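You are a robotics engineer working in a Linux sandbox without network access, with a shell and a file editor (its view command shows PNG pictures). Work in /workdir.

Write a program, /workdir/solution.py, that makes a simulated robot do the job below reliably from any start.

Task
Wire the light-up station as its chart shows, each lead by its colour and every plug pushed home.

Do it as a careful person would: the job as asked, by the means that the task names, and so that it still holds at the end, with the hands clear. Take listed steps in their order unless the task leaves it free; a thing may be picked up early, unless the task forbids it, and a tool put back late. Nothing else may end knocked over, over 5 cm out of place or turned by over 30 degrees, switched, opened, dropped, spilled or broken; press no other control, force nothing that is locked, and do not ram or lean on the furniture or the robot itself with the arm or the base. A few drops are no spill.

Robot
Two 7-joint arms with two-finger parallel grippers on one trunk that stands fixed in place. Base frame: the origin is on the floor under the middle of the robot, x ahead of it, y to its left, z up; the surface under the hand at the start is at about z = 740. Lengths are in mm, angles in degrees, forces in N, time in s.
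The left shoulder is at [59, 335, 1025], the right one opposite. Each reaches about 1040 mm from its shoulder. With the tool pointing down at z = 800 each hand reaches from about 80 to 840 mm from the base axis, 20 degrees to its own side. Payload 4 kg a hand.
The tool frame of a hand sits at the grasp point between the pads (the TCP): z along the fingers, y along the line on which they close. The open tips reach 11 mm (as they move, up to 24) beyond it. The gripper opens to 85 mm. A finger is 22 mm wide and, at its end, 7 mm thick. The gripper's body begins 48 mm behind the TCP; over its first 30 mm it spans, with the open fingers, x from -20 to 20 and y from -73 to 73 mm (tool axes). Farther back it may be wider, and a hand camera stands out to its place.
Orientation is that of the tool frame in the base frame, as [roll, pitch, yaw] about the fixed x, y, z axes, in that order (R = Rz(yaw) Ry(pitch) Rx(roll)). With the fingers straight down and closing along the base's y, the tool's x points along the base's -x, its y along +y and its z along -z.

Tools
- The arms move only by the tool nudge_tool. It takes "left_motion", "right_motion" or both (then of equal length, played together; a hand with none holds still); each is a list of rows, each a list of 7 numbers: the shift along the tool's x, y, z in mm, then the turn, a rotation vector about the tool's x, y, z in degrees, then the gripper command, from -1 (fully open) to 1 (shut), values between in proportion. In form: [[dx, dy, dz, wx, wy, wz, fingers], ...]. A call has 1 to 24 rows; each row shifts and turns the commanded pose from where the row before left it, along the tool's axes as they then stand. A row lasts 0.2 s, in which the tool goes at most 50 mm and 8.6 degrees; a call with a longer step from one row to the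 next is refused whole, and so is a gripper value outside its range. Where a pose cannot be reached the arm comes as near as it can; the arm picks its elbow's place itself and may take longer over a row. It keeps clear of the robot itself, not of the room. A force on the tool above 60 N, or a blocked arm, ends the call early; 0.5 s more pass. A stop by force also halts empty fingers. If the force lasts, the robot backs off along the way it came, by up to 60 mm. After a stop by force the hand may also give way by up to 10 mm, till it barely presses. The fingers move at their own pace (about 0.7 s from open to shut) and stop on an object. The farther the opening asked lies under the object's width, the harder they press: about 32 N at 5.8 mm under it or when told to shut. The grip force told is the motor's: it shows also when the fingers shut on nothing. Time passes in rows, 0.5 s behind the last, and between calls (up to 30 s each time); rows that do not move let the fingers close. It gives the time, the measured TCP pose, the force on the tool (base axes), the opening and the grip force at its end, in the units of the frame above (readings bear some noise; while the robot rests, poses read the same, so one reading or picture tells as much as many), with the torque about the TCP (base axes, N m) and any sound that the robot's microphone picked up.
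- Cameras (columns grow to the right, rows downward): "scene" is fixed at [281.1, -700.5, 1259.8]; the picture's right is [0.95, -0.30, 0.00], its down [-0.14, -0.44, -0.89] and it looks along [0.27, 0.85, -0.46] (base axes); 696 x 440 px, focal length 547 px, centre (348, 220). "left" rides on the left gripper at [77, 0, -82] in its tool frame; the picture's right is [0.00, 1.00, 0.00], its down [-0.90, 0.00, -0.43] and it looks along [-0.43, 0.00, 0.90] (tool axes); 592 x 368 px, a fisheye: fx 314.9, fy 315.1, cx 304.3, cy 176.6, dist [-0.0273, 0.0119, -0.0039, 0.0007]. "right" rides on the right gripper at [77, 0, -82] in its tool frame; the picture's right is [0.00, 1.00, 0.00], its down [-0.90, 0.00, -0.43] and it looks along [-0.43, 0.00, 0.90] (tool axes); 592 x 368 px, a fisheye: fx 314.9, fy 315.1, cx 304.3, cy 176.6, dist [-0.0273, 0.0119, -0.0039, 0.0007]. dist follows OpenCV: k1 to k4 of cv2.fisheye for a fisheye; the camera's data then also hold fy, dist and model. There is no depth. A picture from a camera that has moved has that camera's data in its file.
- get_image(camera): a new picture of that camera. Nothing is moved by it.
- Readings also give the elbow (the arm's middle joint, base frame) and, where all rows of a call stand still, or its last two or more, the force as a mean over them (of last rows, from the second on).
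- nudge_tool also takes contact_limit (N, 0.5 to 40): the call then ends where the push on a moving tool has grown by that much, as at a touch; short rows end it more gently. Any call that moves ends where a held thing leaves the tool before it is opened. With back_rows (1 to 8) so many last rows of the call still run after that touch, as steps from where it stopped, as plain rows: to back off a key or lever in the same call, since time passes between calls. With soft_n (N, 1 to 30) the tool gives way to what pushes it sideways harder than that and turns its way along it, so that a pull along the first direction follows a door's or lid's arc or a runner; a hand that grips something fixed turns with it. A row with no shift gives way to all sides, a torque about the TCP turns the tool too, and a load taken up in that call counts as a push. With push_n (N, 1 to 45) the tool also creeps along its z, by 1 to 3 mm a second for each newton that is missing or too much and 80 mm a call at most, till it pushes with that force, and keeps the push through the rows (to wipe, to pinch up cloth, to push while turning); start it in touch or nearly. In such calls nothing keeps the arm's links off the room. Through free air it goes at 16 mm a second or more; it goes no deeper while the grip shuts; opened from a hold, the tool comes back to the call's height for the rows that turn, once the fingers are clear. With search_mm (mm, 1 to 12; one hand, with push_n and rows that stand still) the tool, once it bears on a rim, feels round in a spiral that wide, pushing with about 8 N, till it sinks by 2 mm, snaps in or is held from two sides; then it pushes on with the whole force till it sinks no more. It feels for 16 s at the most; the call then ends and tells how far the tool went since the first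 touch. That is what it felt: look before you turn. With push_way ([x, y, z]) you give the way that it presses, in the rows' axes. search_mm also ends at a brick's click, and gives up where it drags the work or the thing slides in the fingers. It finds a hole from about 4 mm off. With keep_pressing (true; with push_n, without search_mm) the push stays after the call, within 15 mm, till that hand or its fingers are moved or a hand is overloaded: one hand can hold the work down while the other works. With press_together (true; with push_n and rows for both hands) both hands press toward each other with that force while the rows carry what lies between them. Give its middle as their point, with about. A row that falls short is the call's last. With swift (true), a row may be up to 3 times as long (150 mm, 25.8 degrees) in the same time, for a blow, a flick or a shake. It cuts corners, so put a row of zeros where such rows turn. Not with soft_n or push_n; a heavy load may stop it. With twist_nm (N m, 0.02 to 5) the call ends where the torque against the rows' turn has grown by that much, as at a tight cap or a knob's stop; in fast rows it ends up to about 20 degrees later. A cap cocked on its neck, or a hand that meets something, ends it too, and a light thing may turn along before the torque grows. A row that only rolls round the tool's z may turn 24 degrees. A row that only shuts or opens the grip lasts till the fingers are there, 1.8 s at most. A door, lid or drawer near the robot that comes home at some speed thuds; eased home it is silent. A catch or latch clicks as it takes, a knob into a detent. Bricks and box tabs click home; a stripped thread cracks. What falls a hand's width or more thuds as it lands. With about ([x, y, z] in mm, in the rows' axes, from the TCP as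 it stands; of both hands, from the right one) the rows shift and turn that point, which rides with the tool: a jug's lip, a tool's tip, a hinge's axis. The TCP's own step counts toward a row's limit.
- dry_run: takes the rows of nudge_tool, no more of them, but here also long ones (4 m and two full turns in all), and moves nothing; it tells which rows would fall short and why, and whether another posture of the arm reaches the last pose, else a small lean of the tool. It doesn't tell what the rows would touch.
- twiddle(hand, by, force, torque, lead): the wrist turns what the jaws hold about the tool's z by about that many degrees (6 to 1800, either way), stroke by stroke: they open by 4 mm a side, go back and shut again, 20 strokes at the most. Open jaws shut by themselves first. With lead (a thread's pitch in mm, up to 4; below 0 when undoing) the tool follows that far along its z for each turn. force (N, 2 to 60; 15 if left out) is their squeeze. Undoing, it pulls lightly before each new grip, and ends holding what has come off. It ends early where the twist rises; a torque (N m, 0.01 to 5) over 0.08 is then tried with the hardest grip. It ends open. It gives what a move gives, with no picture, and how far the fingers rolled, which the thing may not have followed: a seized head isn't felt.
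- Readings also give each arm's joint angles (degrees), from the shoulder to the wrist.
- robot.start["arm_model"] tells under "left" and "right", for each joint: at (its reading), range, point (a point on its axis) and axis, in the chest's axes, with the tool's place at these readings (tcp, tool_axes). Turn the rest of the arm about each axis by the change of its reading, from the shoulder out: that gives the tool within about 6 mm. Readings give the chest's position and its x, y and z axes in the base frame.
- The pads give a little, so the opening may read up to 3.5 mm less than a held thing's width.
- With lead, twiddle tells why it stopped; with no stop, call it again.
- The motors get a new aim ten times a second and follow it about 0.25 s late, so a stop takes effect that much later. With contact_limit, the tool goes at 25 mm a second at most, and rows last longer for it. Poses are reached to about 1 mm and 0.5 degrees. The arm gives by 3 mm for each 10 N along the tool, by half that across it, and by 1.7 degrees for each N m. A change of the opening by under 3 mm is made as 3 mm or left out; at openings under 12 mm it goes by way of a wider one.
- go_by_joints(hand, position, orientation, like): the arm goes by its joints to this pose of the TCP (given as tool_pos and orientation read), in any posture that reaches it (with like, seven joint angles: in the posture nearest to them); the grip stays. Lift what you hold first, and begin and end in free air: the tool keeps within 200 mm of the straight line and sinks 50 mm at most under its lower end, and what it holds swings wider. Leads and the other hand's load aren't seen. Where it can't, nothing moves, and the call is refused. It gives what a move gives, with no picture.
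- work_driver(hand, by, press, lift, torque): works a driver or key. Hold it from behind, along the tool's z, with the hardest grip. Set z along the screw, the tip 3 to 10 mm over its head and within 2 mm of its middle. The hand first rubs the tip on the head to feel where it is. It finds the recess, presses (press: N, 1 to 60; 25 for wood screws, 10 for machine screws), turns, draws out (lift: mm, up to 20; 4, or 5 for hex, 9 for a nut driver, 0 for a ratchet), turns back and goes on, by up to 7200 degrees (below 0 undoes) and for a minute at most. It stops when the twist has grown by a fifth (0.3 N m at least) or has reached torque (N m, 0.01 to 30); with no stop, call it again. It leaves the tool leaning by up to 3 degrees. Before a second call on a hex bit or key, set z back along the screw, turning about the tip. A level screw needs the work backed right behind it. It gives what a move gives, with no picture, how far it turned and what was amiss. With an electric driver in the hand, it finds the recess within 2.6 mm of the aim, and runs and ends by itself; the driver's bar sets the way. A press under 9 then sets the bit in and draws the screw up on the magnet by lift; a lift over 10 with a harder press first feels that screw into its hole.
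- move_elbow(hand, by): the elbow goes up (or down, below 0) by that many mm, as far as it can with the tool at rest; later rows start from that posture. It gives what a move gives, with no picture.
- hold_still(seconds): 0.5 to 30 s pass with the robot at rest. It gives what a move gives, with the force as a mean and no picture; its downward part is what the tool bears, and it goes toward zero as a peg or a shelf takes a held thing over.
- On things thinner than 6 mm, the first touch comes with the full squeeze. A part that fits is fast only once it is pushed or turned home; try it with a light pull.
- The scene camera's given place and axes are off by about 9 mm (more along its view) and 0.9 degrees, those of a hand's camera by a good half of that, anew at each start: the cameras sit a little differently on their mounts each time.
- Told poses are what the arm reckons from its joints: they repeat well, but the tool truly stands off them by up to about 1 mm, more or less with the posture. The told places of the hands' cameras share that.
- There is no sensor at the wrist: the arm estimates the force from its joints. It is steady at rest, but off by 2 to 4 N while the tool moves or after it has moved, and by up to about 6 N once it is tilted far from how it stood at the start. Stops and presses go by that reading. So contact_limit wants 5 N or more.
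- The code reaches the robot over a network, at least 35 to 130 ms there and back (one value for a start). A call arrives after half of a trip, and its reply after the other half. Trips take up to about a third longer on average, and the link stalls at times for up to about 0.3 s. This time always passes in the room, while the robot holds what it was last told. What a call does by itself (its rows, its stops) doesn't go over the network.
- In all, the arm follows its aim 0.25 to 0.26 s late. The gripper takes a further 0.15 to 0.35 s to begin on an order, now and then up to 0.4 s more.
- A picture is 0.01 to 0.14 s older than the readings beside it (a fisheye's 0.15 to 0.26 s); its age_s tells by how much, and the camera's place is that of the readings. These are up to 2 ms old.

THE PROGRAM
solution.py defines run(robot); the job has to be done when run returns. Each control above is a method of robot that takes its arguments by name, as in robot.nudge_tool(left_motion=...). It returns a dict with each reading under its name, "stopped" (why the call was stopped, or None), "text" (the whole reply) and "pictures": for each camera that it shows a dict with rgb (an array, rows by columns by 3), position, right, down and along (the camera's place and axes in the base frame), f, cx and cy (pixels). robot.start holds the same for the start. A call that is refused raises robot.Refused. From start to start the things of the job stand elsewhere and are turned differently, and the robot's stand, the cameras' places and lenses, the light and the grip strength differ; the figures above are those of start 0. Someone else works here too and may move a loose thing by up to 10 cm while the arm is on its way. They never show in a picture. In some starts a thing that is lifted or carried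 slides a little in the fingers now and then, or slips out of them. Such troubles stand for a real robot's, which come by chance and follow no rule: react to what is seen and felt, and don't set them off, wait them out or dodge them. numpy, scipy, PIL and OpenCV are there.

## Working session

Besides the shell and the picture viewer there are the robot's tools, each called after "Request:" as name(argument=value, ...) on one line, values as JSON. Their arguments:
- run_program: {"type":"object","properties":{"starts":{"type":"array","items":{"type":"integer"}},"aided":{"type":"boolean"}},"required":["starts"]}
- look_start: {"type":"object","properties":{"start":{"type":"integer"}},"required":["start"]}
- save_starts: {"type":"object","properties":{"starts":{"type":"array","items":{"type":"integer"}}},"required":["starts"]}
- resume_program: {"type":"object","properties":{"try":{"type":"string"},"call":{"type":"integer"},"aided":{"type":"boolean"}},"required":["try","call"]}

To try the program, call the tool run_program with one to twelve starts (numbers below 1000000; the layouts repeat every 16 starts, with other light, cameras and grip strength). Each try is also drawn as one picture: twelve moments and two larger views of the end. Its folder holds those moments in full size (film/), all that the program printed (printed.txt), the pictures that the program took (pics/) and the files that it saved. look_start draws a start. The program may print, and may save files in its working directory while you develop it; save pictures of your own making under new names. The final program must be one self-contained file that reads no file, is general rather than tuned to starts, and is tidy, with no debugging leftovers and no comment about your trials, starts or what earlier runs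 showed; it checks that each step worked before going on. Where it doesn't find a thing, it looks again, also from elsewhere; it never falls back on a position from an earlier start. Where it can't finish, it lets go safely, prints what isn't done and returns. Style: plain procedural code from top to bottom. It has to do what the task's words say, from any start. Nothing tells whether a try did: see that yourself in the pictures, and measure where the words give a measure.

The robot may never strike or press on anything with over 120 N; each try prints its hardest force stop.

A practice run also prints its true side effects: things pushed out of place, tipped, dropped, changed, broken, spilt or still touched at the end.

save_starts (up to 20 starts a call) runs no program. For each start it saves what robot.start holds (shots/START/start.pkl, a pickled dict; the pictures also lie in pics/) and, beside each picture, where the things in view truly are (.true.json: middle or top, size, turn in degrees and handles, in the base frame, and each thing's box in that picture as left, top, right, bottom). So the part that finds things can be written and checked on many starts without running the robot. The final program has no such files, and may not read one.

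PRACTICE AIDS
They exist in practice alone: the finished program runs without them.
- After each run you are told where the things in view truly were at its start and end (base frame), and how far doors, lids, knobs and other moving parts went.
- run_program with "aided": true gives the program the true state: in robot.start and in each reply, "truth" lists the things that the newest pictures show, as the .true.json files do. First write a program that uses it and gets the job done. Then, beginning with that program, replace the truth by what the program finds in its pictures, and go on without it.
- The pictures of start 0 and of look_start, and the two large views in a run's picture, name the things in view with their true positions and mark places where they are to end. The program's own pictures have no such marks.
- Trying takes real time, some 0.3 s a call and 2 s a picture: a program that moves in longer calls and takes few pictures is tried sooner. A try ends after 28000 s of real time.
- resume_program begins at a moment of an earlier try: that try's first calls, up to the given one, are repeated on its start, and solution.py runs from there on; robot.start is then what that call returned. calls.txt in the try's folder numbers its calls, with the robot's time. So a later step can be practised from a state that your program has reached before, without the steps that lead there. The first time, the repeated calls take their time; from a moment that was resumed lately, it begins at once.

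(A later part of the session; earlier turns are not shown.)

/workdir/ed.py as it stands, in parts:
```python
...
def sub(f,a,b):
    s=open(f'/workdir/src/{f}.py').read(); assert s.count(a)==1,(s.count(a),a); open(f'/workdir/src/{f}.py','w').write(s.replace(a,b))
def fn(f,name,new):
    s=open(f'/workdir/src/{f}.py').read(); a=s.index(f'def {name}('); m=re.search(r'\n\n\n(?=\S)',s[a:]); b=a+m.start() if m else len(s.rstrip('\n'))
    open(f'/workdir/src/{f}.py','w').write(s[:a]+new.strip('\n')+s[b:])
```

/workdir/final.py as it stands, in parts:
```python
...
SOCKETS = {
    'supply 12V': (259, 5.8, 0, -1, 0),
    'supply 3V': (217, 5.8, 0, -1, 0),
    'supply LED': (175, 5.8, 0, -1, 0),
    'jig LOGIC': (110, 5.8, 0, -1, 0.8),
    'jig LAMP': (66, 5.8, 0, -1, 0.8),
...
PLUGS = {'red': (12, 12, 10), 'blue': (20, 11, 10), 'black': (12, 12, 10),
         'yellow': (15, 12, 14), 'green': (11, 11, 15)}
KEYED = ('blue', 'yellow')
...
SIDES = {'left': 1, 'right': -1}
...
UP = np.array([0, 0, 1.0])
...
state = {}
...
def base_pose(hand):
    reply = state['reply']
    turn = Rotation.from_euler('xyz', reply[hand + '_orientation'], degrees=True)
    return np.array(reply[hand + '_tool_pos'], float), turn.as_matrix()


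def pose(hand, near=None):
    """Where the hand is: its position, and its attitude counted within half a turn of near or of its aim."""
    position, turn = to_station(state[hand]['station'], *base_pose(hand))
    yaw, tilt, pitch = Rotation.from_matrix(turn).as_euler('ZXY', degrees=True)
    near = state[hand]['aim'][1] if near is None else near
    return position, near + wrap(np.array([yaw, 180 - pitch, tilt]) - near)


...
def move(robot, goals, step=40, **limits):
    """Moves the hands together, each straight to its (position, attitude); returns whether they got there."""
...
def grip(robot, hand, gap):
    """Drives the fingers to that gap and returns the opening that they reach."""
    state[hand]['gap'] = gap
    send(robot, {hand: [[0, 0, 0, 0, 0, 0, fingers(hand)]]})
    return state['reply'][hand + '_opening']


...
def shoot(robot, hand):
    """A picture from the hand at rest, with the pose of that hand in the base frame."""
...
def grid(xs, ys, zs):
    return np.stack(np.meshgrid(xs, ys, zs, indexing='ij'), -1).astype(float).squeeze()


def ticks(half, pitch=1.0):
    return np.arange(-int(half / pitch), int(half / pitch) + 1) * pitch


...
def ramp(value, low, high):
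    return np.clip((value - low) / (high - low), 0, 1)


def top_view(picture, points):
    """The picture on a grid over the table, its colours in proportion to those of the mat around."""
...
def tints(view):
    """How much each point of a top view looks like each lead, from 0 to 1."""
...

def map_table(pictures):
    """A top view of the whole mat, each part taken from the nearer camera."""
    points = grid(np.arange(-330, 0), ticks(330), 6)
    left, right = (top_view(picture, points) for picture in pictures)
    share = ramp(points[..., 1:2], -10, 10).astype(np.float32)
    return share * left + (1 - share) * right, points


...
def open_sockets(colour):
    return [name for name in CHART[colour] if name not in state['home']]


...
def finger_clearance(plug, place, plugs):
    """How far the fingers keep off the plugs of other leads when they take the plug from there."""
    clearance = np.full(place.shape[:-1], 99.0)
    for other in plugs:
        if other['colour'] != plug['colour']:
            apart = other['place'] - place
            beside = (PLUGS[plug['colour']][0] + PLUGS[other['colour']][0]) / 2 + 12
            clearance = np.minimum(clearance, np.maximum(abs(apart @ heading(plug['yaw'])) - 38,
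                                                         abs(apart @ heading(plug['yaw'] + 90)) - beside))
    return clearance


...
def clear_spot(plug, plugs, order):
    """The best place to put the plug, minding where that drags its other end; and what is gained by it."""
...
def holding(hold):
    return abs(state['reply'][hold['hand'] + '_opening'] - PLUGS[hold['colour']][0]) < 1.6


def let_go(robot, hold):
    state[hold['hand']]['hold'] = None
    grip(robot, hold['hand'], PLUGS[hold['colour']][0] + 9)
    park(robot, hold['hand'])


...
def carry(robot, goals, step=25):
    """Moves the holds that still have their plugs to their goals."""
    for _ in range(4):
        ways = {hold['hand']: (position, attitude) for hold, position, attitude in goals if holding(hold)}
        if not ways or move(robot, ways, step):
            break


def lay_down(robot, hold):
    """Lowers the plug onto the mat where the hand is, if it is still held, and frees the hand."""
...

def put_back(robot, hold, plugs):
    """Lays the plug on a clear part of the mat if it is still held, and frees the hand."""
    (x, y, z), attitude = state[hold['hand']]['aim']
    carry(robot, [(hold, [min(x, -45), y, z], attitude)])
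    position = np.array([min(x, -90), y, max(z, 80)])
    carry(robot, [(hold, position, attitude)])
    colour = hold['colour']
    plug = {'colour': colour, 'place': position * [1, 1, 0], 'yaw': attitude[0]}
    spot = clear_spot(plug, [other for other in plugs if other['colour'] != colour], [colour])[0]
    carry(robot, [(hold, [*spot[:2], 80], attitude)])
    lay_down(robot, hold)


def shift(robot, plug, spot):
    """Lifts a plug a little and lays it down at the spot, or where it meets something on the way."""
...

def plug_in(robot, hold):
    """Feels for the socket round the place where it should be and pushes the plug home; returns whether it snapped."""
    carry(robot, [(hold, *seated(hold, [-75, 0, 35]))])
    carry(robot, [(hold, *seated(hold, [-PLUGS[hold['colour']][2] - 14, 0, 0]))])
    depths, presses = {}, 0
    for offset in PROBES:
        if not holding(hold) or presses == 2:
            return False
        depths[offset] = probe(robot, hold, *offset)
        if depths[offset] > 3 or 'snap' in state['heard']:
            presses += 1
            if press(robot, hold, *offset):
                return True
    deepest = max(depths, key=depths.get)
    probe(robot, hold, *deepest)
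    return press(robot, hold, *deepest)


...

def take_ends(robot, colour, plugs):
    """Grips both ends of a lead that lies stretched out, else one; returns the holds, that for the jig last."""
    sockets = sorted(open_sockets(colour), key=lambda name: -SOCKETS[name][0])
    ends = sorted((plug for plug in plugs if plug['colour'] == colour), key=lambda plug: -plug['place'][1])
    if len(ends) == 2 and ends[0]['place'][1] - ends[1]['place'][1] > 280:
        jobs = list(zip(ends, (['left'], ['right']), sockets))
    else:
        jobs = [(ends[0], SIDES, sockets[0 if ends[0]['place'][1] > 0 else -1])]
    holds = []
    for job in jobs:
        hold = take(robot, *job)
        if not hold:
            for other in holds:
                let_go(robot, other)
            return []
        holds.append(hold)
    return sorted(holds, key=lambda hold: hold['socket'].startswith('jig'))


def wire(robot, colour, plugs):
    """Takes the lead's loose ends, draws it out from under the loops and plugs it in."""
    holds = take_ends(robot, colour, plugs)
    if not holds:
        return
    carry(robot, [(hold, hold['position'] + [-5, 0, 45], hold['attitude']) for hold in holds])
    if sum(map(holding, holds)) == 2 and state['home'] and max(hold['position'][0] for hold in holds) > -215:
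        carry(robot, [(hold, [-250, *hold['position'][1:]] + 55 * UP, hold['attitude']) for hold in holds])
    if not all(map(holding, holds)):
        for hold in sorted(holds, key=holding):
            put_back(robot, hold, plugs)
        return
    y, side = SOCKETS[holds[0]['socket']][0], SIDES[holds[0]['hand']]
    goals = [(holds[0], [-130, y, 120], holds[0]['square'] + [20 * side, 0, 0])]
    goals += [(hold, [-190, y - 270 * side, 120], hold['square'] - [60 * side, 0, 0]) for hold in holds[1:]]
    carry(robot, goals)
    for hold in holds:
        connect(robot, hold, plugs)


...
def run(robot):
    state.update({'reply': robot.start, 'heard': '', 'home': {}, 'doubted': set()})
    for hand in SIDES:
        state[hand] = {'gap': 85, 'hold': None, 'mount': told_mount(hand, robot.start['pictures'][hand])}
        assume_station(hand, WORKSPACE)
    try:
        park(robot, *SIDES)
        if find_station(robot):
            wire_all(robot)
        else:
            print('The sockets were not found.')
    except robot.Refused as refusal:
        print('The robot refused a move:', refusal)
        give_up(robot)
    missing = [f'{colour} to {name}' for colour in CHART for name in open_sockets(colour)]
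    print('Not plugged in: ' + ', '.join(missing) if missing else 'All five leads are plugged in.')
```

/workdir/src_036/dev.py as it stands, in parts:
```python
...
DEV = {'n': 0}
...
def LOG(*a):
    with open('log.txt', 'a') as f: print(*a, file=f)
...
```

```bash
cd /workdir && cp src_036/c_do.py src/c_do.py && diff -q src/a_head.py src_036/a_head.py; diff -q src/b_see.py src_036/b_see.py; python3 - <<'E'
from ed import *
sub('b_see','''def map_table(pictures):''','''def turned_in_grip(picture, hold):
    """Whether a held flat plug has turned in the fingers: the sleeve behind its body then shows longer or shorter."""
    position, attitude = pose(hold['hand'])
    behind = np.arange(20, 56, 0.25)
    points = position + axes(attitude) @ hold['shoulder'] + grid(-behind, ticks(13, 0.25), 0)
    widths = 0.25 * tints(top_view(picture, points))[hold['colour']].sum(1)
    thick = 0.25 * ramp(widths - np.percentile(widths[behind > 42], 30), 0.7, 1.7)
    sleeve, sleeve_end = thick[widths < 10].sum(), behind[0] + thick.sum()
    return abs(sleeve - (6.8 - 0.11 * attitude[1])) > 0.9 or sleeve_end > 41.2


def map_table(pictures):''')
sub('c_do','''def plug_in(robot, hold):''','''def needs_new_grip(robot, hold):
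    """Looks whether a flat plug has turned in the fingers, as a push would lever it further and kink its cord."""
    if hold['colour'] not in KEYED or hold['square'][0] or state['regrips'].count(hold['socket']) == 2:
        return False
    turned = turned_in_grip(shoot(robot, hold['hand']), hold)
    if turned:
        state['regrips'].append(hold['socket'])
    return turned


def plug_in(robot, hold):''')
sub('c_do',"if not holding(hold) or presses == 2:","if not holding(hold) or presses == 2 or needs_new_grip(robot, hold):")
sub('c_do',"'home': {}, 'doubted': set()})","'home': {}, 'doubted': set(), 'regrips': []})")
E
sh mk.sh; awk 'length>120' final.py
cat > src/x_slide.py <<'E'


import os
_take = take
FORCED = []
def take(robot, plug, hands, socket=None):
    hold = _take(robot, plug, hands, socket)
    if hold and socket and hold['colour'] in KEYED and socket not in FORCED:
        FORCED.append(socket)
        rng = np.random.default_rng(int(abs(robot._r.start['left_tool_pos'][0]) * 10) + len(FORCED))
        angle = float(rng.choice([0, 6, 10, 14, 18, 25, 35, -10]))
        if angle:
            hand = hold['hand']
            grip(robot, hand, PLUGS[hold['colour']][0] + 6)
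            att = hold['attitude'] + [0, SIGN * angle, 0]
            pivot = axes(hold['attitude']).T @ np.array([0, 0, 0]) + [0, 0, 21]
            pos = hold['position'] + axes(hold['attitude']) @ pivot - axes(att) @ pivot + UP * min(2.5, abs(angle) / 6)
            move(robot, {hand: (pos, att)}, step=4, contact_limit=15)
            grip(robot, hand, 0)
            move(robot, {hand: (pos + 25 * UP, att)}, step=10)
            LOG('! forced', socket, angle, hold['attitude'], holding(hold))
    return hold
SIGN = 1
_turned = turned_in_grip
def turned_in_grip(picture, hold):
    position, attitude = pose(hold['hand'])
    behind = np.arange(20, 56, 0.25)
    points = position + axes(attitude) @ hold['shoulder'] + grid(-behind, ticks(13, 0.25), 0)
    widths = 0.25 * tints(top_view(picture, points))[hold['colour']].sum(1)
    thick = 0.25 * ramp(widths - np.percentile(widths[behind > 42], 30), 0.7, 1.7)
    sleeve, sleeve_end = thick[widths < 10].sum(), behind[0] + thick.sum()
    c = base_pose(hold['hand'])[0]
    T = [t for t in DEV.get('truth') or [] if t['name'] == hold['colour'] + ' plug']
    T = min(T, key=lambda t: np.linalg.norm(t['centre'] - c)) if T else {}
    r = _turned(picture, hold)
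    LOG('! look', hold['socket'], 'lean', round(attitude[1]), 'tilt', T.get('tilt', 90) - 90, 'dev', round(sleeve - 6.8 + 0.11 * attitude[1], 2), 'end', round(sleeve_end, 1), r)
    return r
E
python3 - <<'E'
import numpy as np
from scipy.spatial.transform import Rotation
def axes(a): return Rotation.from_euler('ZXY',[a[0],a[2],180-a[1]],degrees=True).as_matrix()
# plug axis when gripped at lean l1 and presented at lean 0
print(axes([0,0,0])@axes([0,17,0]).T@[1,0,0], axes([0,17,0])[:,2])
E
```

```text
[ 0.95630476  0.         -0.2923717 ] [ 0.2923717   0.         -0.95630476]
```

```bash
cd /workdir && sed -i 's/^SIGN = 1/SIGN = -1/' src/x_slide.py && cat final.py src/dev.py src/x_slide.py > solution.py && python3 -c "import solution"
```

```text
(no output)
```

Request:
run_program(starts=[700010,12,3,5,8,15], aided=true)

```text
start 700010: the program ran to its end; ended at 607 s after 400 calls; force stops 0; side effects: none; picture: runs/050_start700010/film.png
truly, at the start (base frame, mm): red lead middle [669.0, -22.0, 742.0]; red plug middle [681.0, 179.0, 746.0], turned -4.0 degrees; red plug middle [655.0, -223.0, 746.0], turned 176.0 degrees; blue lead middle [599.0, -95.0, 742.0]; blue plug middle [607.0, 106.0, 745.0], turned -2.0 degrees; blue plug middle [590.0, -295.0, 745.0], turned 178.0 degrees; black lead middle [563.0, -31.0, 742.0]; black plug middle [561.0, 170.0, 746.0], turned 0.0 degrees; black plug middle [562.0, -233.0, 746.0], turned -180.0 degrees; yellow lead middle [518.0, -62.0, 742.0]; yellow plug middle [517.0, 141.0, 746.0], turned 0.0 degrees; yellow plug middle [517.0, -265.0, 746.0], turned -180.0 degrees; green lead middle [478.0, -10.0, 742.0]; green plug middle [484.0, 193.0, 745.0], turned -2.0 degrees; green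 plug middle [470.0, -214.0, 745.0], turned 178.0 degrees
truly, at the end (base frame, mm): red lead middle [591.0, 70.0, 758.0]; red plug middle [696.0, 125.0, 776.0], turned -90.0 degrees; red plug middle [696.0, 16.0, 776.0], turned -90.0 degrees; blue lead middle [590.0, -146.0, 758.0]; blue plug middle [696.0, -116.0, 776.0], turned -91.0 degrees; blue plug middle [696.0, -180.0, 776.0], turned -89.0 degrees; black lead middle [590.0, 114.0, 758.0]; black plug middle [696.0, 167.0, 776.0], turned -90.0 degrees; black plug middle [696.0, 60.0, 775.0], turned -90.0 degrees; yellow lead middle [593.0, -149.0, 760.0]; yellow plug middle [698.0, -72.0, 775.0], turned -90.0 degrees; yellow plug middle [698.0, -222.0, 776.0], turned -90.0 degrees; green lead middle [617.0, -167.0, 767.0]; green plug middle [698.0, -28.0, 775.0], turned -90.0 degrees; green plug middle [699.0, -306.0, 776.0], turned -90.0 degrees; brass guide plate middle [550.0, -495.0, 744.0], turned -86.0 degrees
All five leads are plugged in.

start 12: the program ran to its end; ended at 644 s after 442 calls; force stops 0; side effects: none; picture: runs/050_start12/film.png
truly, at the start (base frame, mm): red lead middle [635.0, -16.0, 742.0]; red plug middle [637.0, 185.0, 746.0], turned -1.0 degrees; red plug middle [632.0, -217.0, 746.0], turned 179.0 degrees; blue lead middle [537.0, 44.0, 742.0]; blue plug middle [525.0, 245.0, 745.0], turned 3.0 degrees; blue plug middle [547.0, -157.0, 745.0], turned -177.0 degrees; black lead middle [620.0, 52.0, 742.0]; black plug middle [628.0, 253.0, 746.0], turned -3.0 degrees; black plug middle [610.0, -149.0, 746.0], turned 178.0 degrees; yellow lead middle [456.0, 23.0, 742.0]; yellow plug middle [454.0, 226.0, 746.0], turned 0.0 degrees; yellow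 plug middle [456.0, -180.0, 746.0], turned -180.0 degrees; green lead middle [489.0, -46.0, 742.0]; green plug middle [486.0, 158.0, 745.0], turned 1.0 degrees; green plug middle [491.0, -249.0, 745.0], turned -179.0 degrees; brass guide plate middle [500.0, -445.0, 744.0], turned -86.0 degrees
truly, at the end (base frame, mm): red lead middle [541.0, 121.0, 762.0]; red plug middle [646.0, 175.0, 776.0], turned 53.0 degrees; red plug middle [646.0, 66.0, 776.0], turned -84.0 degrees; blue lead middle [540.0, -98.0, 758.0]; blue plug middle [646.0, -66.0, 776.0], turned -90.0 degrees; blue plug middle [646.0, -130.0, 776.0], turned -90.0 degrees; black lead middle [540.0, 163.0, 760.0]; black plug middle [646.0, 217.0, 776.0], turned -90.0 degrees; black plug middle [646.0, 110.0, 776.0], turned -90.0 degrees; yellow lead middle [543.0, -97.0, 760.0]; yellow plug middle [647.0, -22.0, 776.0], turned -90.0 degrees; yellow plug middle [648.0, -172.0, 776.0], turned -90.0 degrees; green lead middle [567.0, -118.0, 767.0]; green plug middle [648.0, 22.0, 776.0], turned -90.0 degrees; green plug middle [649.0, -256.0, 776.0], turned -90.0 degrees; brass guide plate middle [500.0, -445.0, 744.0], turned -86.0 degrees
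All five leads are plugged in.

start 3: the program ran to its end; ended at 504 s after 358 calls; force stops 0; side effects: none; picture: runs/050_start3/film.png
truly, at the start (base frame, mm): red lead middle [628.0, 32.0, 742.0]; red plug middle [629.0, 233.0, 746.0], turned -1.0 degrees; red plug middle [625.0, -169.0, 746.0], turned 179.0 degrees; blue lead middle [576.0, -1.0, 742.0]; blue plug middle [562.0, 199.0, 745.0], turned 4.0 degrees; blue plug middle [589.0, -202.0, 745.0], turned -176.0 degrees; black lead middle [515.0, -6.0, 742.0]; black plug middle [517.0, 195.0, 746.0], turned -1.0 degrees; black plug middle [512.0, -208.0, 746.0], turned 179.0 degrees; yellow lead middle [474.0, -10.0, 742.0]; yellow plug middle [474.0, 193.0, 746.0], turned 0.0 degrees; yellow plug middle [473.0, -213.0, 746.0], turned 180.0 degrees; green lead middle [435.0, -27.0, 742.0]; green plug middle [425.0, 177.0, 745.0], turned 3.0 degrees; green plug middle [444.0, -230.0, 745.0], turned -177.0 degrees
truly, at the end (base frame, mm): red lead middle [541.0, 120.0, 757.0]; red plug middle [646.0, 175.0, 776.0], turned -90.0 degrees; red plug middle [646.0, 66.0, 776.0], turned -90.0 degrees; blue lead middle [540.0, -94.0, 759.0]; blue plug middle [646.0, -65.0, 776.0], turned -91.0 degrees; blue plug middle [646.0, -130.0, 777.0], turned -89.0 degrees; black lead middle [540.0, 164.0, 759.0]; black plug middle [646.0, 217.0, 776.0], turned -90.0 degrees; black plug middle [646.0, 110.0, 776.0], turned -90.0 degrees; yellow lead middle [543.0, -97.0, 760.0]; yellow plug middle [647.0, -22.0, 776.0], turned -90.0 degrees; yellow plug middle [648.0, -172.0, 776.0], turned -90.0 degrees; green lead middle [567.0, -118.0, 768.0]; green plug middle [648.0, 22.0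, 776.0], turned -90.0 degrees; green plug middle [649.0, -256.0, 776.0], turned -90.0 degrees; brass guide plate middle [500.0, -445.0, 744.0], turned -86.0 degrees
All five leads are plugged in.

start 5: the program ran to its end; ended at 544 s after 392 calls; force stops 0; side effects: none; picture: runs/050_start5/film.png
truly, at the start (base frame, mm): red lead middle [603.0, -42.0, 742.0]; red plug middle [593.0, 159.0, 746.0], turned 3.0 degrees; red plug middle [611.0, -243.0, 746.0], turned -177.0 degrees; blue lead middle [534.0, 15.0, 742.0]; blue plug middle [538.0, 216.0, 745.0], turned -1.0 degrees; blue plug middle [528.0, -186.0, 745.0], turned 179.0 degrees; black lead middle [486.0, -41.0, 742.0]; black plug middle [482.0, 160.0, 746.0], turned 1.0 degrees; black plug middle [488.0, -242.0, 746.0], turned -179.0 degrees; yellow lead middle [460.0, 52.0, 742.0]; yellow plug middle [464.0, 255.0, 746.0], turned -1.0 degrees; yellow plug middle [455.0, -151.0, 746.0], turned 179.0 degrees; green lead middle [405.0, 30.0, 742.0]; green plug middle [408.0, 233.0, 745.0], turned -1.0 degrees; green plug middle [401.0, -174.0, 745.0], turned 179.0 degrees; brass guide plate middle [500.0, -445.0, 744.0], turned -86.0 degrees
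truly, at the end (base frame, mm): red lead middle [541.0, 120.0, 757.0]; red plug middle [646.0, 175.0, 776.0], turned -90.0 degrees; red plug middle [646.0, 66.0, 776.0], turned -90.0 degrees; blue lead middle [540.0, -94.0, 757.0]; blue plug middle [646.0, -66.0, 776.0], turned -90.0 degrees; blue plug middle [646.0, -130.0, 776.0], turned -90.0 degrees; black lead middle [540.0, 164.0, 759.0]; black plug middle [646.0, 217.0, 776.0], turned -90.0 degrees; black plug middle [646.0, 110.0, 776.0], turned -90.0 degrees; yellow lead middle [555.0, -69.0, 768.0]; yellow plug middle [648.0, -171.0, 776.0], turned -90.0 degrees; yellow plug middle [648.0, -22.0, 776.0], turned -90.0 degrees; green lead middle [568.0, -116.0, 774.0]; green plug middle [648.0, 22.0, 776.0], turned -90.0 degrees; green plug middle [649.0, -256.0, 776.0], turned -90.0 degrees; brass guide plate middle [500.0, -445.0, 744.0], turned -86.0 degrees
All five leads are plugged in.

start 8: the program ran to its end; ended at 747 s after 526 calls; force stops 0; side effects: none; picture: runs/050_start8/film.png
truly, at the start (base frame, mm): red lead middle [607.0, 56.0, 743.0]; red plug middle [636.0, 256.0, 746.0], turned -8.0 degrees; red plug middle [570.0, -142.0, 748.0], turned 169.0 degrees; blue lead middle [576.0, -39.0, 742.0]; blue plug middle [567.0, 161.0, 745.0], turned 2.0 degrees; blue plug middle [584.0, -240.0, 745.0], turned -178.0 degrees; black lead middle [491.0, 41.0, 742.0]; black plug middle [475.0, 242.0, 746.0], turned 4.0 degrees; black plug middle [504.0, -160.0, 746.0], turned -176.0 degrees; yellow lead middle [470.0, -28.0, 742.0]; yellow plug middle [461.0, 175.0, 746.0], turned 2.0 degrees; yellow plug middle [476.0, -231.0, 746.0], turned -178.0 degrees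; green lead middle [423.0, -36.0, 742.0]; green plug middle [413.0, 167.0, 745.0], turned 2.0 degrees; green plug middle [431.0, -239.0, 745.0], turned -178.0 degrees; brass guide plate middle [500.0, -445.0, 744.0], turned -86.0 degrees
truly, at the end (base frame, mm): red lead middle [540.0, 120.0, 759.0]; red plug middle [646.0, 175.0, 776.0], turned -90.0 degrees; red plug middle [646.0, 66.0, 776.0], turned -90.0 degrees; blue lead middle [556.0, -66.0, 761.0]; blue plug middle [646.0, -130.0, 776.0], turned -90.0 degrees; blue plug middle [646.0, -66.0, 776.0], turned -90.0 degrees; black lead middle [540.0, 163.0, 759.0]; black plug middle [646.0, 217.0, 776.0], turned -90.0 degrees; black plug middle [646.0, 110.0, 776.0], turned -90.0 degrees; yellow lead middle [470.0, -153.0, 749.0]; yellow plug middle [576.0, -153.0, 749.0], turned -115.0 degrees; yellow plug middle [578.0, -177.0, 747.0], turned -77.0 degrees; green lead middle [567.0, -117.0, 768.0]; green plug middle [648.0, 22.0, 776.0], turned -90.0 degrees; green plug middle [649.0, -256.0, 776.0], turned -90.0 degrees; brass guide plate middle [500.0, -445.0, 744.0], turned -86.0 degrees
Not plugged in: yellow to generator DATA, yellow to jig DATA

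start 15: the program ran to its end; ended at 669 s after 459 calls; force stops 0; side effects: none; picture: runs/050_start15/film.png
truly, at the start (base frame, mm): red lead middle [622.0, -64.0, 742.0]; red plug middle [636.0, 137.0, 746.0], turned -4.0 degrees; red plug middle [607.0, -265.0, 746.0], turned 176.0 degrees; blue lead middle [532.0, -56.0, 744.0]; blue plug middle [515.0, 144.0, 745.0], turned 3.0 degrees; blue plug middle [540.0, -257.0, 745.0], turned 178.0 degrees; black lead middle [550.0, -51.0, 742.0]; black plug middle [595.0, 145.0, 746.0], turned -15.0 degrees; black plug middle [495.0, -244.0, 746.0], turned 170.0 degrees; yellow lead middle [465.0, -132.0, 742.0]; yellow plug middle [460.0, 71.0, 746.0], turned 1.0 degrees; yellow plug middle [468.0, -335.0, 746.0], turned -179.0 degrees; green lead middle [429.0, -138.0, 742.0]; green plug middle [430.0, 65.0, 745.0], turned 0.0 degrees; green plug middle [427.0, -342.0, 745.0], turned 180.0 degrees
truly, at the end (base frame, mm): red lead middle [541.0, 18.0, 757.0]; red plug middle [646.0, 75.0, 776.0], turned -90.0 degrees; red plug middle [646.0, -34.0, 776.0], turned -90.0 degrees; blue lead middle [561.0, -165.0, 758.0]; blue plug middle [646.0, -230.0, 776.0], turned -90.0 degrees; blue plug middle [646.0, -166.0, 776.0], turned -90.0 degrees; black lead middle [540.0, 63.0, 759.0]; black plug middle [646.0, 117.0, 776.0], turned -90.0 degrees; black plug middle [646.0, 10.0, 776.0], turned -90.0 degrees; yellow lead middle [544.0, -199.0, 757.0]; yellow plug middle [648.0, -122.0, 776.0], turned -90.0 degrees; yellow plug middle [648.0, -272.0, 776.0], turned -90.0 degrees; green lead middle [568.0, -217.0, 766.0]; green plug middle [648.0, -78.0, 776.0], turned -90.0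 degrees; green plug middle [648.0, -356.0, 776.0], turned -90.0 degrees; brass guide plate middle [500.0, -545.0, 744.0], turned -86.0 degrees
All five leads are plugged in.
```

```bash
cd /workdir && cp sol_039.py solution.py; for d in runs/050*; do echo $d; grep -E '^! (forced|look)|^< (probe|press|plug_in)' $d/log.txt | awk '/^! /{p=1} p{printf "%s | ", $0} /^< plug_in/{if(p)print ""; p=0}' | sed 's/< probe \([0-9.-]\{1,5\}\)[0-9]*/probe \1/g; s/generator/gen/g' | cut -c1-520; done
```

```text
runs/050_start12
! forced jig VIDEO 14.0 [92. 10. -0.] False | ! forced gen VIDEO 10.0 [-88.   0.   0.] True | ! look gen VIDEO lean 0 tilt 0 dev 0.17 end 37.7 False | probe 6.405 | < press True | < plug_in True | 
! look jig VIDEO lean 10 tilt 0 dev 0.36 end 38.1 False | probe 7.152 | < press True | < plug_in True | 
! forced jig DATA 10.0 [88.  0. -0.] True | ! forced gen DATA -10.0 [-88.   0.   0.] True | ! look gen DATA lean 0 tilt -10 dev -1.39 end 37.2 True | < plug_in False | 
! look jig DATA lean 0 tilt 10 dev 0.89 end 39.4 False | probe 8.602 | < press True | < plug_in True | 
! look gen DATA lean 0 tilt -8 dev -0.87 end 36.7 False | probe 9.149 | < press True | < plug_in True | 
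runs/050_start15
! forced jig VIDEO 35.0 [92. 20. -0.] True | ! forced gen VIDEO 10.0 [-84.   0.   0.] True | ! look gen VIDEO lean 0 tilt 10 dev 1.11 end 38.2 True | < plug_in False | 
! look jig VIDEO lean 20 tilt 34 dev 5.51 end 43.4 True | < plug_in False | 
! look gen VIDEO lean 0 tilt 0 dev 0.23 end 41.5 True | < plug_in False | 
! look jig VIDEO lean 0 tilt 0 dev 2.68 end 40.5 True | < plug_in False | 
! look gen DATA lean 0 tilt 0 dev -0.03 end 38.0 False | probe 14.99 | < press True | < plug_in True | 
! look jig DATA lean 10 tilt 1 dev 0.08 end 37.8 False | probe 9.882 | < press True | < plug_in True | 
runs/050_start3
! forced jig VIDEO 6.0 [92. 10. -0.] True | ! look gen VIDEO lean 0 tilt 0 dev 0.07 end 37.6 False | probe 6.533 | < press True | < plug_in True | 
! look jig VIDEO lean 10 tilt 6 dev 0.94 end 39.9 True | < plug_in False | 
! look jig VIDEO lean 0 tilt -2 dev -0.49 end 37.8 False | probe 8.746 | < press True | < plug_in True | 
! forced jig DATA 10.0 [88.  0. -0.] True | ! forced gen DATA -10.0 [-88.   0.   0.] True | ! look gen DATA lean 0 tilt -10 dev -1.55 end 37.2 True | < plug_in False | 
! look jig DATA lean 0 tilt 10 dev 0.87 end 39.7 False | probe 7.827 | < press True | < plug_in True | 
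! look gen DATA lean 0 tilt -4 dev -0.58 end 36.5 False | probe 9.124 | < press True | < plug_in True | 
runs/050_start5
! forced jig VIDEO 14.0 [88. 10. -0.] True | ! look gen VIDEO lean 0 tilt 0 dev -0.03 end 39.3 False | probe 7.041 | < press True | < plug_in True | 
! look jig VIDEO lean 10 tilt 14 dev 2.58 end 39.3 True | < plug_in False | 
! look jig VIDEO lean 0 tilt 0 dev -0.18 end 38.4 False | probe 10.38 | < press True | < plug_in True | 
! forced jig DATA 18.0 [88.  0. -0.] True | ! forced gen DATA 14.0 [-92.   0.   0.] True | ! look gen DATA lean 0 tilt 14 dev 1.33 end 40.9 True | < plug_in False | 
! look jig DATA lean 0 tilt 18 dev 1.98 end 38.3 True | < plug_in False | 
! look gen DATA lean 0 tilt 1 dev -0.31 end 37.7 False | probe 10.97 | < press True | < plug_in True | 
! look jig DATA lean 0 tilt 0 dev -0.2 end 38.6 False | probe 5.550 | < press True | < plug_in True | 
runs/050_start700010
! forced jig VIDEO 25.0 [88. 20. -0.] False | ! forced gen VIDEO 18.0 [-92.   0.   0.] True | ! look gen VIDEO lean 0 tilt 0 dev -0.01 end 38.5 False | probe 6.423 | < press True | < plug_in True | 
! look jig VIDEO lean 20 tilt 0 dev -0.09 end 40.5 False | probe 8.373 | < press True | < plug_in True | 
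! forced jig DATA 10.0 [88. 20. -0.] True | ! forced gen DATA 18.0 [-88.   0.   0.] True | probe 6.599 | < press True | < plug_in True | 
! look gen DATA lean 0 tilt 0 dev -0.44 end 39.4 False | probe 10.96 | < press True | < plug_in True | 
! look jig DATA lean 20 tilt 2 dev -0.23 end 40.9 False | probe 16.82 | < press True | < plug_in True | 
runs/050_start8
! forced jig VIDEO 25.0 [92. 10. -0.] True | ! forced gen VIDEO 14.0 [-88.   0.   0.] True | ! look gen VIDEO lean 0 tilt 14 dev 1.27 end 39.3 True | < plug_in False | 
! look jig VIDEO lean 10 tilt 25 dev 3.6 end 40.6 True | < plug_in False | 
! look gen VIDEO lean 0 tilt 0 dev -0.28 end 38.8 False | probe 11.03 | < press True | < plug_in True | 
! look jig VIDEO lean 0 tilt -6 dev -0.91 end 35.9 True | < plug_in False | 
! forced jig DATA -10.0 [92.  0. -0.] True | ! forced gen DATA 25.0 [-88.   0.   0.] True | ! look gen DATA lean 0 tilt 25 dev 2.38 end 41.4 True | < plug_in False | 
! look jig DATA lean 0 tilt -10 dev -2.0 end 36.8 True | < plug_in False | 
! look gen DATA lean 0 tilt -3 dev -0.34 end 41.2 True | < plug_in False | 
```

```bash
cd /workdir && awk '/forced jig DATA/{p=1} p' runs/050_start8/log.txt | grep -vE '^  [0-9]+ (park|survey|rise)|^  pic|^> (survey|choose|probe|press)|^< (put_back|wire|draw)' | sed 's/ J\[[^]]*\]//g; s/  */ /g' | cut -c1-210 | head -110
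```

```text
! forced jig DATA -10.0 [92. 0. -0.] True
> take (yellow [-184. -228.] -88.0 0.95)
 509 take r [-184.5 -224.1 138.2] [-88. 0. -0.2] F[-0.5 1. 1.3] o50.4 
> straddle <r yellow generator DATA [-88. 0. 0.]> (yellow [-184. -228.] -88.0 0.96) False
 511 straddle r [-184.8 -225.5 78.4] [-87.8 0. -0.3] F[ 0.4 -1.2 1.3] o23.1 
 515 straddle r [-185. -225.1 28.9] [-87.8 0. -0.3] F[-0.7 0. 2.4] o23.1 
< straddle True
 516 take r [-184.2 -225. 29. ] [-87.8 -0.2 0.3] F[ 0.6 -0.4 1.8] o14.7 
< take <r yellow generator DATA [-88. 0. 0.]>
 517 take r [-184.2 -224.9 29. ] [-87.8 -0.2 0.3] F[ 0.5 -0.2 1.8] o20.9 
 519 take r [-183.7 -234.3 29.2] [-87.8 -24.6 0.1] F[ 0.4 -0.4 1.6] o20.9 
 520 take r [-184. -234. 29.2] [-87.9 -25.1 -0.1] F[-0.3 -1.7 1.1] o15.2 
 521 take r [-183.9 -234.1 54.4] [-87.9 -25.1 0. ] F[0.1 0.5 0.5] o15.2 
! forced generator DATA 25.0 [-88. 0. 0.] True
 523 carry l [-209.6 169.4 74.4] [91.8 -0.1 -0.2] F[-0.4 -1.8 -0.9] o14.7 r [-189.5 -226. 73.8] [-88.1 -0.2 0. ] F[1.2 0.1 1.1] o15.2 
 524 carry l [-250.3 170.2 84.5] [91.8 -0.1 -0.2] F[-0.1 -0.7 1.8] o14.7 r [-250.5 -225.8 83.9] [-88. 0.1 0.2] F[0.3 3.4 0.9] o15.2 
 528 carry l [-189.7 98.3 119.7] [59.9 0. 0. ] F[-1.6 -1. 0.5] o14.7 r [-130.6 -172.5 119.9] [-20.1 0.1 0. ] F[ 0.4 -1.1 1.1] o14.7 
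> plug_in <r yellow generator DATA [-88. 0. 0.]>
 529 carry r [ -92.2 -171. 93. ] [-0.1 -0.3 0.1] F[-0.7 -1.1 1.1] o14.7 
 530 carry r [ -44.6 -171.7 59.1] [0.4 0. 0.1] F[-0.2 -1.4 0.7] o14.7 
! look generator DATA lean 0 tilt 25 dev 2.38 end 41.4 True
< plug_in False
> put_back <r yellow generator DATA [-88. 0. 0.]>
 532 carry r [ -44.6 -171.7 59.1] [0.3 0. 0.1] F[ 0. -1.5 0.5] o14.7 
 534 carry r [ -89.7 -171.6 80.1] [0.3 0. 0.1] F[ 0.8 -1.4 0.2] o14.7 
 534 carry r [ -89.8 -169.2 79.8] [0.4 0. 0. ] F[ 0.6 -1.2 0.9] o14.7 
 535 carry r [ -90.4 -169.7 46.4] [0.4 0. 0. ] F[-0.1 -0.2 2.6] o14.7 
 537 lay_down r [ -88.8 -169.7 37.3] [0.3 0. 0.1] F[-0.1 -0.4 3.2] o14.7 stopped in row 6 (right hand): the force on the tool changed by as muc
 538 let_go r [ -90. -170.2 36. ] [0.4 0. 0.1] F[0.1 0. 0.8] o23.5 
> plug_in <l yellow jig DATA [92. 0. -0.]>
 545 carry l [-92.7 -21.9 92.6] [-0.1 0.1 0.2] F[0. 0.3 2.8] o15.2 
 546 carry l [-44.8 -21.9 58.7] [ 0. 0. -0.2] F[-2.1 -1. 0.9] o15.2 
! look jig DATA lean 0 tilt -10 dev -2.0 end 36.8 True
< plug_in False
> put_back <l yellow jig DATA [92. 0. -0.]>
 548 carry l [-44.6 -21.8 58.8] [ 0. 0.1 -0.1] F[-2.1 -0.9 1.4] o15.2 
 549 carry l [-90. -20.7 80.2] [ 0.1 0.2 -0.1] F[-0.2 -0.1 0.6] o15.2 
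 550 carry l [-89.7 -20. 80. ] [ 0. 0.1 -0.1] F[-0.9 -1.3 0.6] o15.2 
 551 carry l [-89.9 -20.4 46.8] [ 0. 0.1 -0.1] F[-0.9 -0.5 2.3] o15.2 
 553 lay_down l [-89.6 -20. 33.2] [ 0. 0.2 -0.1] F[-2.6 1.2 5.7] o14.7 
 554 let_go l [-89.7 -20. 33.1] [ 0. 0.1 -0.1] F[-1. -0.5 0.3] o24.0 
< survey [[(yellow [ -84. -171.] -4.0 0.95) (yellow [-87. -18.] -4.0 0.93) (green [-246. 163.] 92.0 0.96) (green [-229. -237.] -88.0 0.95)] []]
< choose_order [yellow green]
> wire yellow
> take (yellow [-87. -18.] -4.0 0.93)
 570 take r [-89.6 -18.2 138.9] [-4.2 0. 0.1] F[ 0.3 -0.8 1.6] o50.4 
> straddle <r yellow generator DATA [-4. 0. 0.]> (yellow [-87. -19.] -4.0 0.97) False
 572 straddle r [-90.2 -18.5 78.4] [-3.6 -0.2 -0.1] F[-0.3 -1. 0.9] o23.1 
 576 straddle r [-90.3 -18.9 28.9] [-4.1 -0.1 -0.1] F[ 0.5 -0.2 1.4] o23.1 
< straddle True
 577 take r [-90.7 -18.1 28.1] [-4.1 -0.1 -0.1] F[ 1.2 -1. 1.2] o14.7 
< take <r yellow generator DATA [-4. 0. 0.]>
 578 carry r [-95.6 -18.7 73.7] [-4.1 0. 0. ] F[-0.6 -0.7 1.4] o14.7 
 581 carry r [-130.4 -171.8 119.8] [-19.9 0.2 -0.1] F[-0.3 -1. 0.1] o14.7 
> plug_in <r yellow generator DATA [-4. 0. 0.]>
 582 carry r [ -91.6 -171.4 93.1] [-0.3 -0.1 -0. ] F[-0.1 -0.8 2.3] o14.7 
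 583 carry r [ -45.5 -171.3 58.2] [ 0.2 -0.1 0. ] F[ 0. -0.4 0. ] o14.7 
! look generator DATA lean 0 tilt -3 dev -0.34 end 41.2 True
< plug_in False
> put_back <r yellow generator DATA [-4. 0. 0.]>
 585 carry r [ -45.5 -171.7 58.5] [ 0.2 -0.1 0. ] F[-0.1 -0.9 0.5] o14.7 
 586 carry r [ -89.6 -171.6 80.6] [ 0.2 -0.1 0. ] F[ 0.3 -0.4 1.8] o14.7 
 587 carry r [ -90.3 -170. 80.2] [ 0.2 -0.1 0. ] F[-0.7 -0.6 1.8] o14.7 
 588 carry r [ -89.6 -169.3 46.2] [ 0.2 0. -0.1] F[0.1 0. 2. ] o14.7 
 590 lay_down r [ -90.2 -169.8 38.4] [ 0.2 -0.1 0. ] F[-0.6 0.9 3.1] o14.7 stopped in row 6 (right hand): the force on the tool changed by as muc
 591 let_go r [ -90.3 -169.7 38.3] [ 0.1 -0.1 0. ] F[-0.3 0.7 2.2] o24.0 
< survey [[(yellow [ -80. -182.] 8.0 0.64) (yellow [ -95. -154.] 148.0 0.50) (green [-246. 164.] 92.0 0.96) (green [-229. -237.] -88.0 0.94)] []]
< choose_order [yellow green]
> wire yellow
> take (yellow [ -95. -154.] 148.0 0.50)
 606 take r [ -93.2 -155.3 139.1] [-31.8 -0.3 0.1] F[-0.4 0. 1.7] o50.4 
< take None
< survey [[(yellow [ -79. -182.] 8.0 0.63) (yellow [ -93. -155.] 148.0 0.51) (green [-246. 163.] 92.0 0.96) (green [-229. -237.] -88.0 0.94)] []]
< choose_order [yellow green]
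> wire yellow
> take (yellow [ -93. -155.] 148.0 0.51)
 619 take r [ -90.9 -156.7 138.7] [-32.2 -0.3 -0.1] F[-1.2 -1.6 0.6] o50.4 
< take None
< survey [[(yellow [ -80. -183.] 4.0 0.65) (yellow [ -94. -155.] 148.0 0.50) (green [-246. 163.] 92.0 0.96) (green [-229. -237.] -88.0 0.95)] []]
< choose_order [yellow green]
> wire yellow
> take (yellow [ -94. -155.] 148.0 0.50)
 633 take r [ -91.8 -155.3 137.6] [-31.9 0.1 0. ] F[-0.4 -0.2 1.2] o50.4 
< take None
< survey [[(yellow [ -80. -182.] 8.0 0.64) (green [-246. 164.] 92.0 0.96) (green [-229. -237.] -88.0 0.94)] []]
< survey [[(yellow [ -80. -183.] 4.0 0.64) (green [-246. 164.] 92.0 0.95) (green [-229. -238.] -88.0 0.95)] []]
! joints [-48.6, 22.9, -65.2, 105.6, 22.9, 65.9, 110.6] [-43.0, 19.2, -55.1, 105.5, 17.3, 64.4, 116.6]
< survey [[(yellow [ -79. -182.] 4.0 0.61) (yellow [ -93. -155.] 152.0 0.50) (green [-246. 163.] 92.0 0.94) (green [-229. -236.] -88.0 0.92)] []]
< choose_order [yellow green]
> wire yellow
> take (yellow [ -93. -155.] 152.0 0.50)
 664 take r [ -90.4 -156.4 138.2] [-28. -0.2 -0.4] F[-0.7 -0.1 1.2] o50.4 
< take None
< survey [[(yellow [ -79. -183.] 4.0 0.63) (yellow [ -94. -155.] 148.0 0.52) (green [-246. 164.] 92.0 0.96) (green [-229. -237.] -88.0 0.94)] []]
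< choose_order [yellow green]
> wire yellow
> take (yellow [ -94. -155.] 148.0 0.52)
 677 take r [ -91.6 -155.5 137.7] [-31.8 -0.2 -0.2] F[-0.5 -0.2 0.9] o50.4 
< take None
< survey [[(yellow [ -80. -183.] 4.0 0.66) (yellow [ -94. -155.] 148.0 0.50) (green [-246. 163.] 92.0 0.96) (green [-229. -237.] -88.0 0.94)] []]
< choose_order [green]
> wire green
> take (green [-246. 163.] 92.0 0.96)
 690 take l [-246.2 160.1 138.9] [92.1 -0.2 0.1] F[-0.4 1.3 0.2] o49.9 
> straddle <l green jig SYNC [92. 0. -0.]> (green [-246. 165.] 92.0 0.97) False
 693 straddle l [-245. 161.8 78.4] [92. -0. -0.1] F[0.3 0.6 2.4] o19.1 
 696 straddle l [-245.7 161.6 29.1] [92. 0. -0.2] F[-1.8 0.3 2.3] o18.7 
< straddle True
 697 take l [-245.2 161.6 29.5] [92. 0. -0.2] F[-2.1 0.7 1.4] o10.8 
< take <l green jig SYNC [92. 0. -0.]>
```

View /workdir/runs/050_start8/film.png

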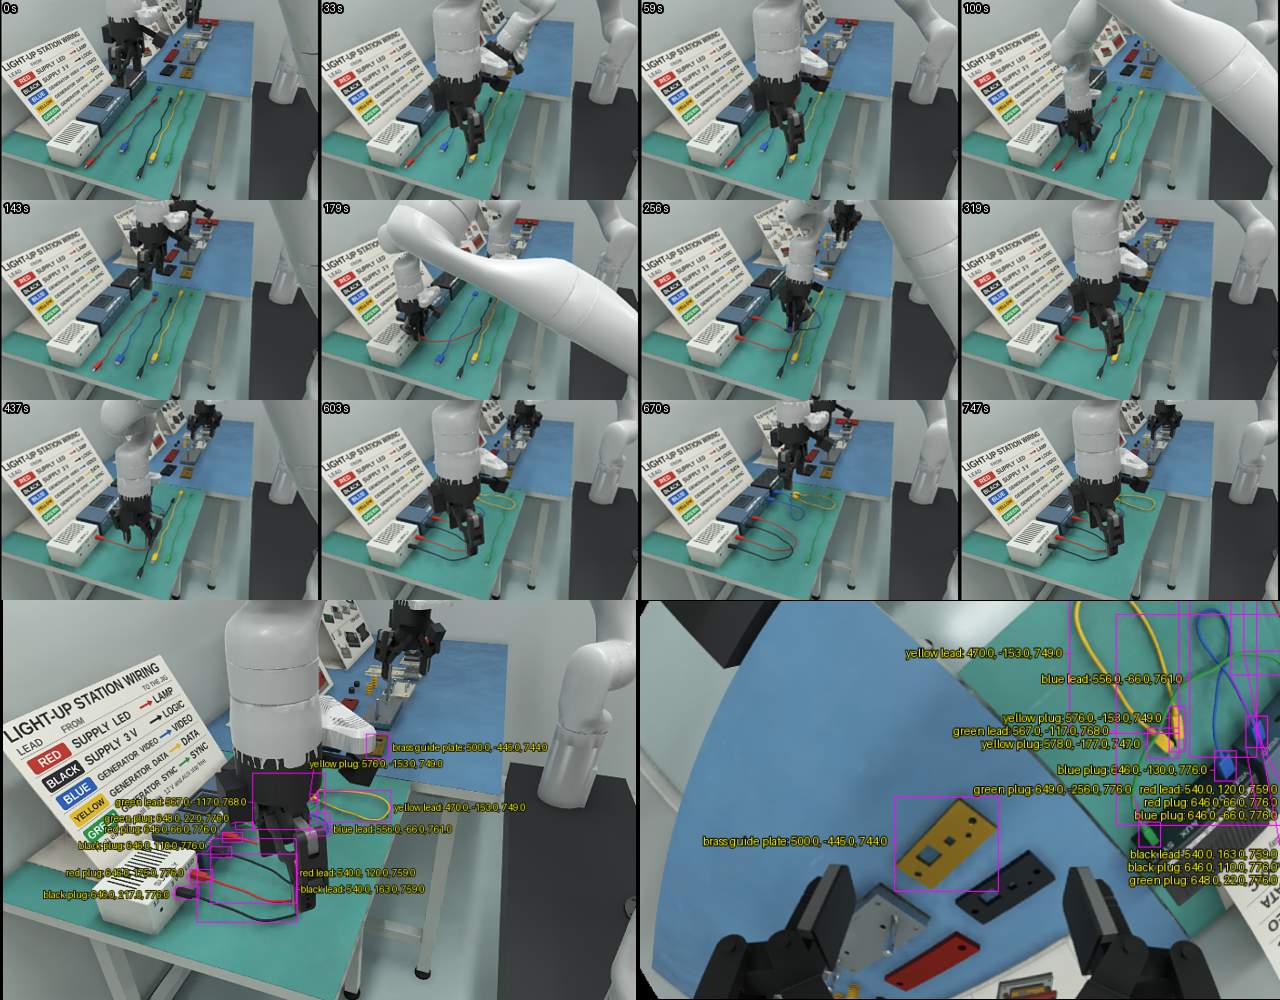

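```bash
cd /workdir && sed -n 128,136p src/c_do.py && python3 - <<'E'
from ed import *
fn('b_see','turned_in_grip','''
def turned_in_grip(picture, hold):
    """Whether a held flat plug has turned in the fingers: the sleeve behind its body then shows longer or shorter."""
    position, attitude = pose(hold['hand'])
    behind = np.arange(20, 56, 0.25)
    points = position + axes(attitude) @ hold['shoulder'] + grid(-behind, ticks(13, 0.25), 0)
    widths = 0.25 * tints(top_view(picture, points))[hold['colour']].sum(1)
    cord = np.percentile(widths[behind > 42], 30)
    sleeve = 0.25 * ramp(widths[widths < 10] - cord, 0.7, 1.7).sum()
    return abs(sleeve - (6.8 - 0.11 * attitude[1])) > 1.1
''')
sub('c_do','''    """How far the fingers keep off the plugs of other leads when they take the plug from there."""''','''    """How far the fingers keep off the other plugs when they take the plug from there."""''')
sub('c_do','''        if other['colour'] != plug['colour']:
            apart = other['place'] - place''','''        if other is not plug:
            apart = other['place'] - place''')
fn('c_do','put_back','''
def put_back(robot, hold, plugs):
    """Lays the plug on a clear part of the mat if it is still held, adds it to the lying plugs, and frees the hand."""
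    (x, y, z), attitude = state[hold['hand']]['aim']
    carry(robot, [(hold, [min(x, -45), y, z], attitude)])
    position = np.array([min(x, -90), y, max(z, 80)])
    carry(robot, [(hold, position, attitude)])
    plug = {'colour': hold['colour'], 'place': position * [1, 1, 0], 'yaw': attitude[0]}
    spot = clear_spot(plug, plugs, [hold['colour']])[0]
    carry(robot, [(hold, [*spot[:2], 80], attitude)])
    if holding(hold):
        plugs.append(dict(plug, place=spot))
    lay_down(robot, hold)
''')
fn('c_do','take_ends','''
def choose_ends(colour, plugs):
    """Both ends of a lead that lies stretched out, else the one best seen; each with the hands and socket for it."""
    sockets = sorted(open_sockets(colour), key=lambda name: -SOCKETS[name][0])
    ends = sorted((plug for plug in plugs if plug['colour'] == colour), key=lambda plug: -plug['place'][1])
    if len(ends) == 1:
        return [(ends[0], SIDES, sockets[0 if ends[0]['place'][1] > 0 else -1])]
    if ends[0]['place'][1] - ends[1]['place'][1] > 280:
        return list(zip(ends, (['left'], ['right']), sockets))
    return [max(zip(ends, (SIDES, SIDES), sockets), key=lambda job: job[0]['score'])]


def take_ends(robot, jobs):
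    """Grips all of these ends or none; returns the holds, that for the jig last."""
    holds = []
    for job in jobs:
        hold = take(robot, *job)
        if not hold:
            for other in holds:
                let_go(robot, other)
            return []
        holds.append(hold)
    return sorted(holds, key=lambda hold: hold['socket'].startswith('jig'))
''')
sub('c_do','''    holds = take_ends(robot, colour, plugs)
    if not holds:
        return
''','''    jobs = choose_ends(colour, plugs)
    holds = take_ends(robot, jobs)
    if not holds:
        return
    plugs = [plug for plug in plugs if all(plug is not job[0] for job in jobs)]
''')
E
sh mk.sh; awk 'length>120' final.py; cp sol_039.py solution.py; grep -n "def clear_spot" -A32 final.py
```

```text
    cost += 50 * abs(passed - passed[np.argmin(abs(places[:, 0, 0] - plug['place'][0]))])
    cost += 1e4 * ((places[..., 0] > -50) | (places[..., 0] < -268) | (abs(places[..., 1]) > 265))
    for name in state['home']:
        beside = (places[..., 1] - SOCKETS[name][0]) * np.sign(plug['place'][1] - SOCKETS[name][0])
        cost += 1e4 * ((beside < 30) & (places[..., 0] > -110))
        if name in CHART[plug['colour']]:
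            cost += 1e4 * (np.linalg.norm(places - socket_place(name), axis=-1) > CORD - 10)
    ends = [(plug, places)]
    for other in plugs:
604:def clear_spot(plug, plugs, order):
605-    """The best place to put the plug, minding where that drags its other end; and what is gained by it."""
606-    tint, points = state['map']
607-    cords = sum(tint[colour] for colour in CHART if colour != plug['colour'])
608-    places = points[::5, ::5] * [1, 1, 0] + UP * plug['place'][2]
609-    way = np.linalg.norm((places - plug['place']) * [1.5, 1, 0], axis=-1)
610-    cost = way + way ** 2 / 100
611-    passed = np.cumsum(cv2.blur(cords, (45, 1)), 0)[::5, ::5]
612-    cost += 50 * abs(passed - passed[np.argmin(abs(places[:, 0, 0] - plug['place'][0]))])
613-    cost += 1e4 * ((places[..., 0] > -50) | (places[..., 0] < -268) | (abs(places[..., 1]) > 265))
614-    for name in state['home']:
615-        beside = (places[..., 1] - SOCKETS[name][0]) * np.sign(plug['place'][1] - SOCKETS[name][0])
616-        cost += 1e4 * ((beside < 30) & (places[..., 0] > -110))
617-        if name in CHART[plug['colour']]:
618-            cost += 1e4 * (np.linalg.norm(places - socket_place(name), axis=-1) > CORD - 10)
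619-    ends = [(plug, places)]
620-    for other in plugs:
621-        if other is not plug and other['colour'] == plug['colour']:
622-            apart = other['place'] - places
623-            distance = np.linalg.norm(apart, axis=-1) + 1e-9
624-            ends.append((other, places + apart * np.minimum(1, SPAN / distance)[..., None]))
625-            cost += 3 * np.maximum(0, SPAN - 20 - distance)
626-    for end, place in ends:
627-        cost += 20 * (trouble(end, place, plugs, order, 6) - trouble(end, end['place'], plugs, order, 6))
628-        cells = np.clip((place - points[0, 0])[..., :2].astype(int), 0, np.array(cords.shape) - 1)
629-        cost += 400 * cv2.blur(cords, (45, 17))[cells[..., 0], cells[..., 1]]
630-    return places[np.unravel_index(cost.argmin(), cost.shape)], -cost.min()
631-
632-
633-def choose_shift(plugs, order):
634-    """The plug and place that best ease a loose lead that lies badly, or None."""
635-    badly = {plug['colour'] for plug in plugs
636-             if len(open_sockets(plug['colour'])) == 2 and trouble(plug, plug['place'], plugs, order, 0) > 0}
```

```bash
cd /workdir && sed -i 's/rng.choice(\[0, 6, 10, 14, 18, 25, 35, -10\])/rng.choice([0, 0, 10, 12, 14, 18, 25, 35, -10])/' src/x_slide.py && cat final.py src/dev.py src/x_slide.py > solution.py && python3 -c "import solution"; cat > lk.sh <<'E'
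for d in runs/$1*; do echo "$d $(tail -1 $d/printed.txt)"; grep -E '^! (forced|look)|^< (probe|press|plug_in)' $d/log.txt | awk '/^! /{p=1} p{printf "%s | ", $0} /^< plug_in/{if(p)print ""; p=0}' | sed 's/< probe \([0-9.-]\{1,4\}\)[0-9]*/pr \1/g; s/generator/gen/g; s/! forced [^|]*| //g; s/ end [0-9.]*//g; s/< //g; s/! look //g; s/| plug_in//' | cut -c1-260; done
E
```

```text
(no output)
```

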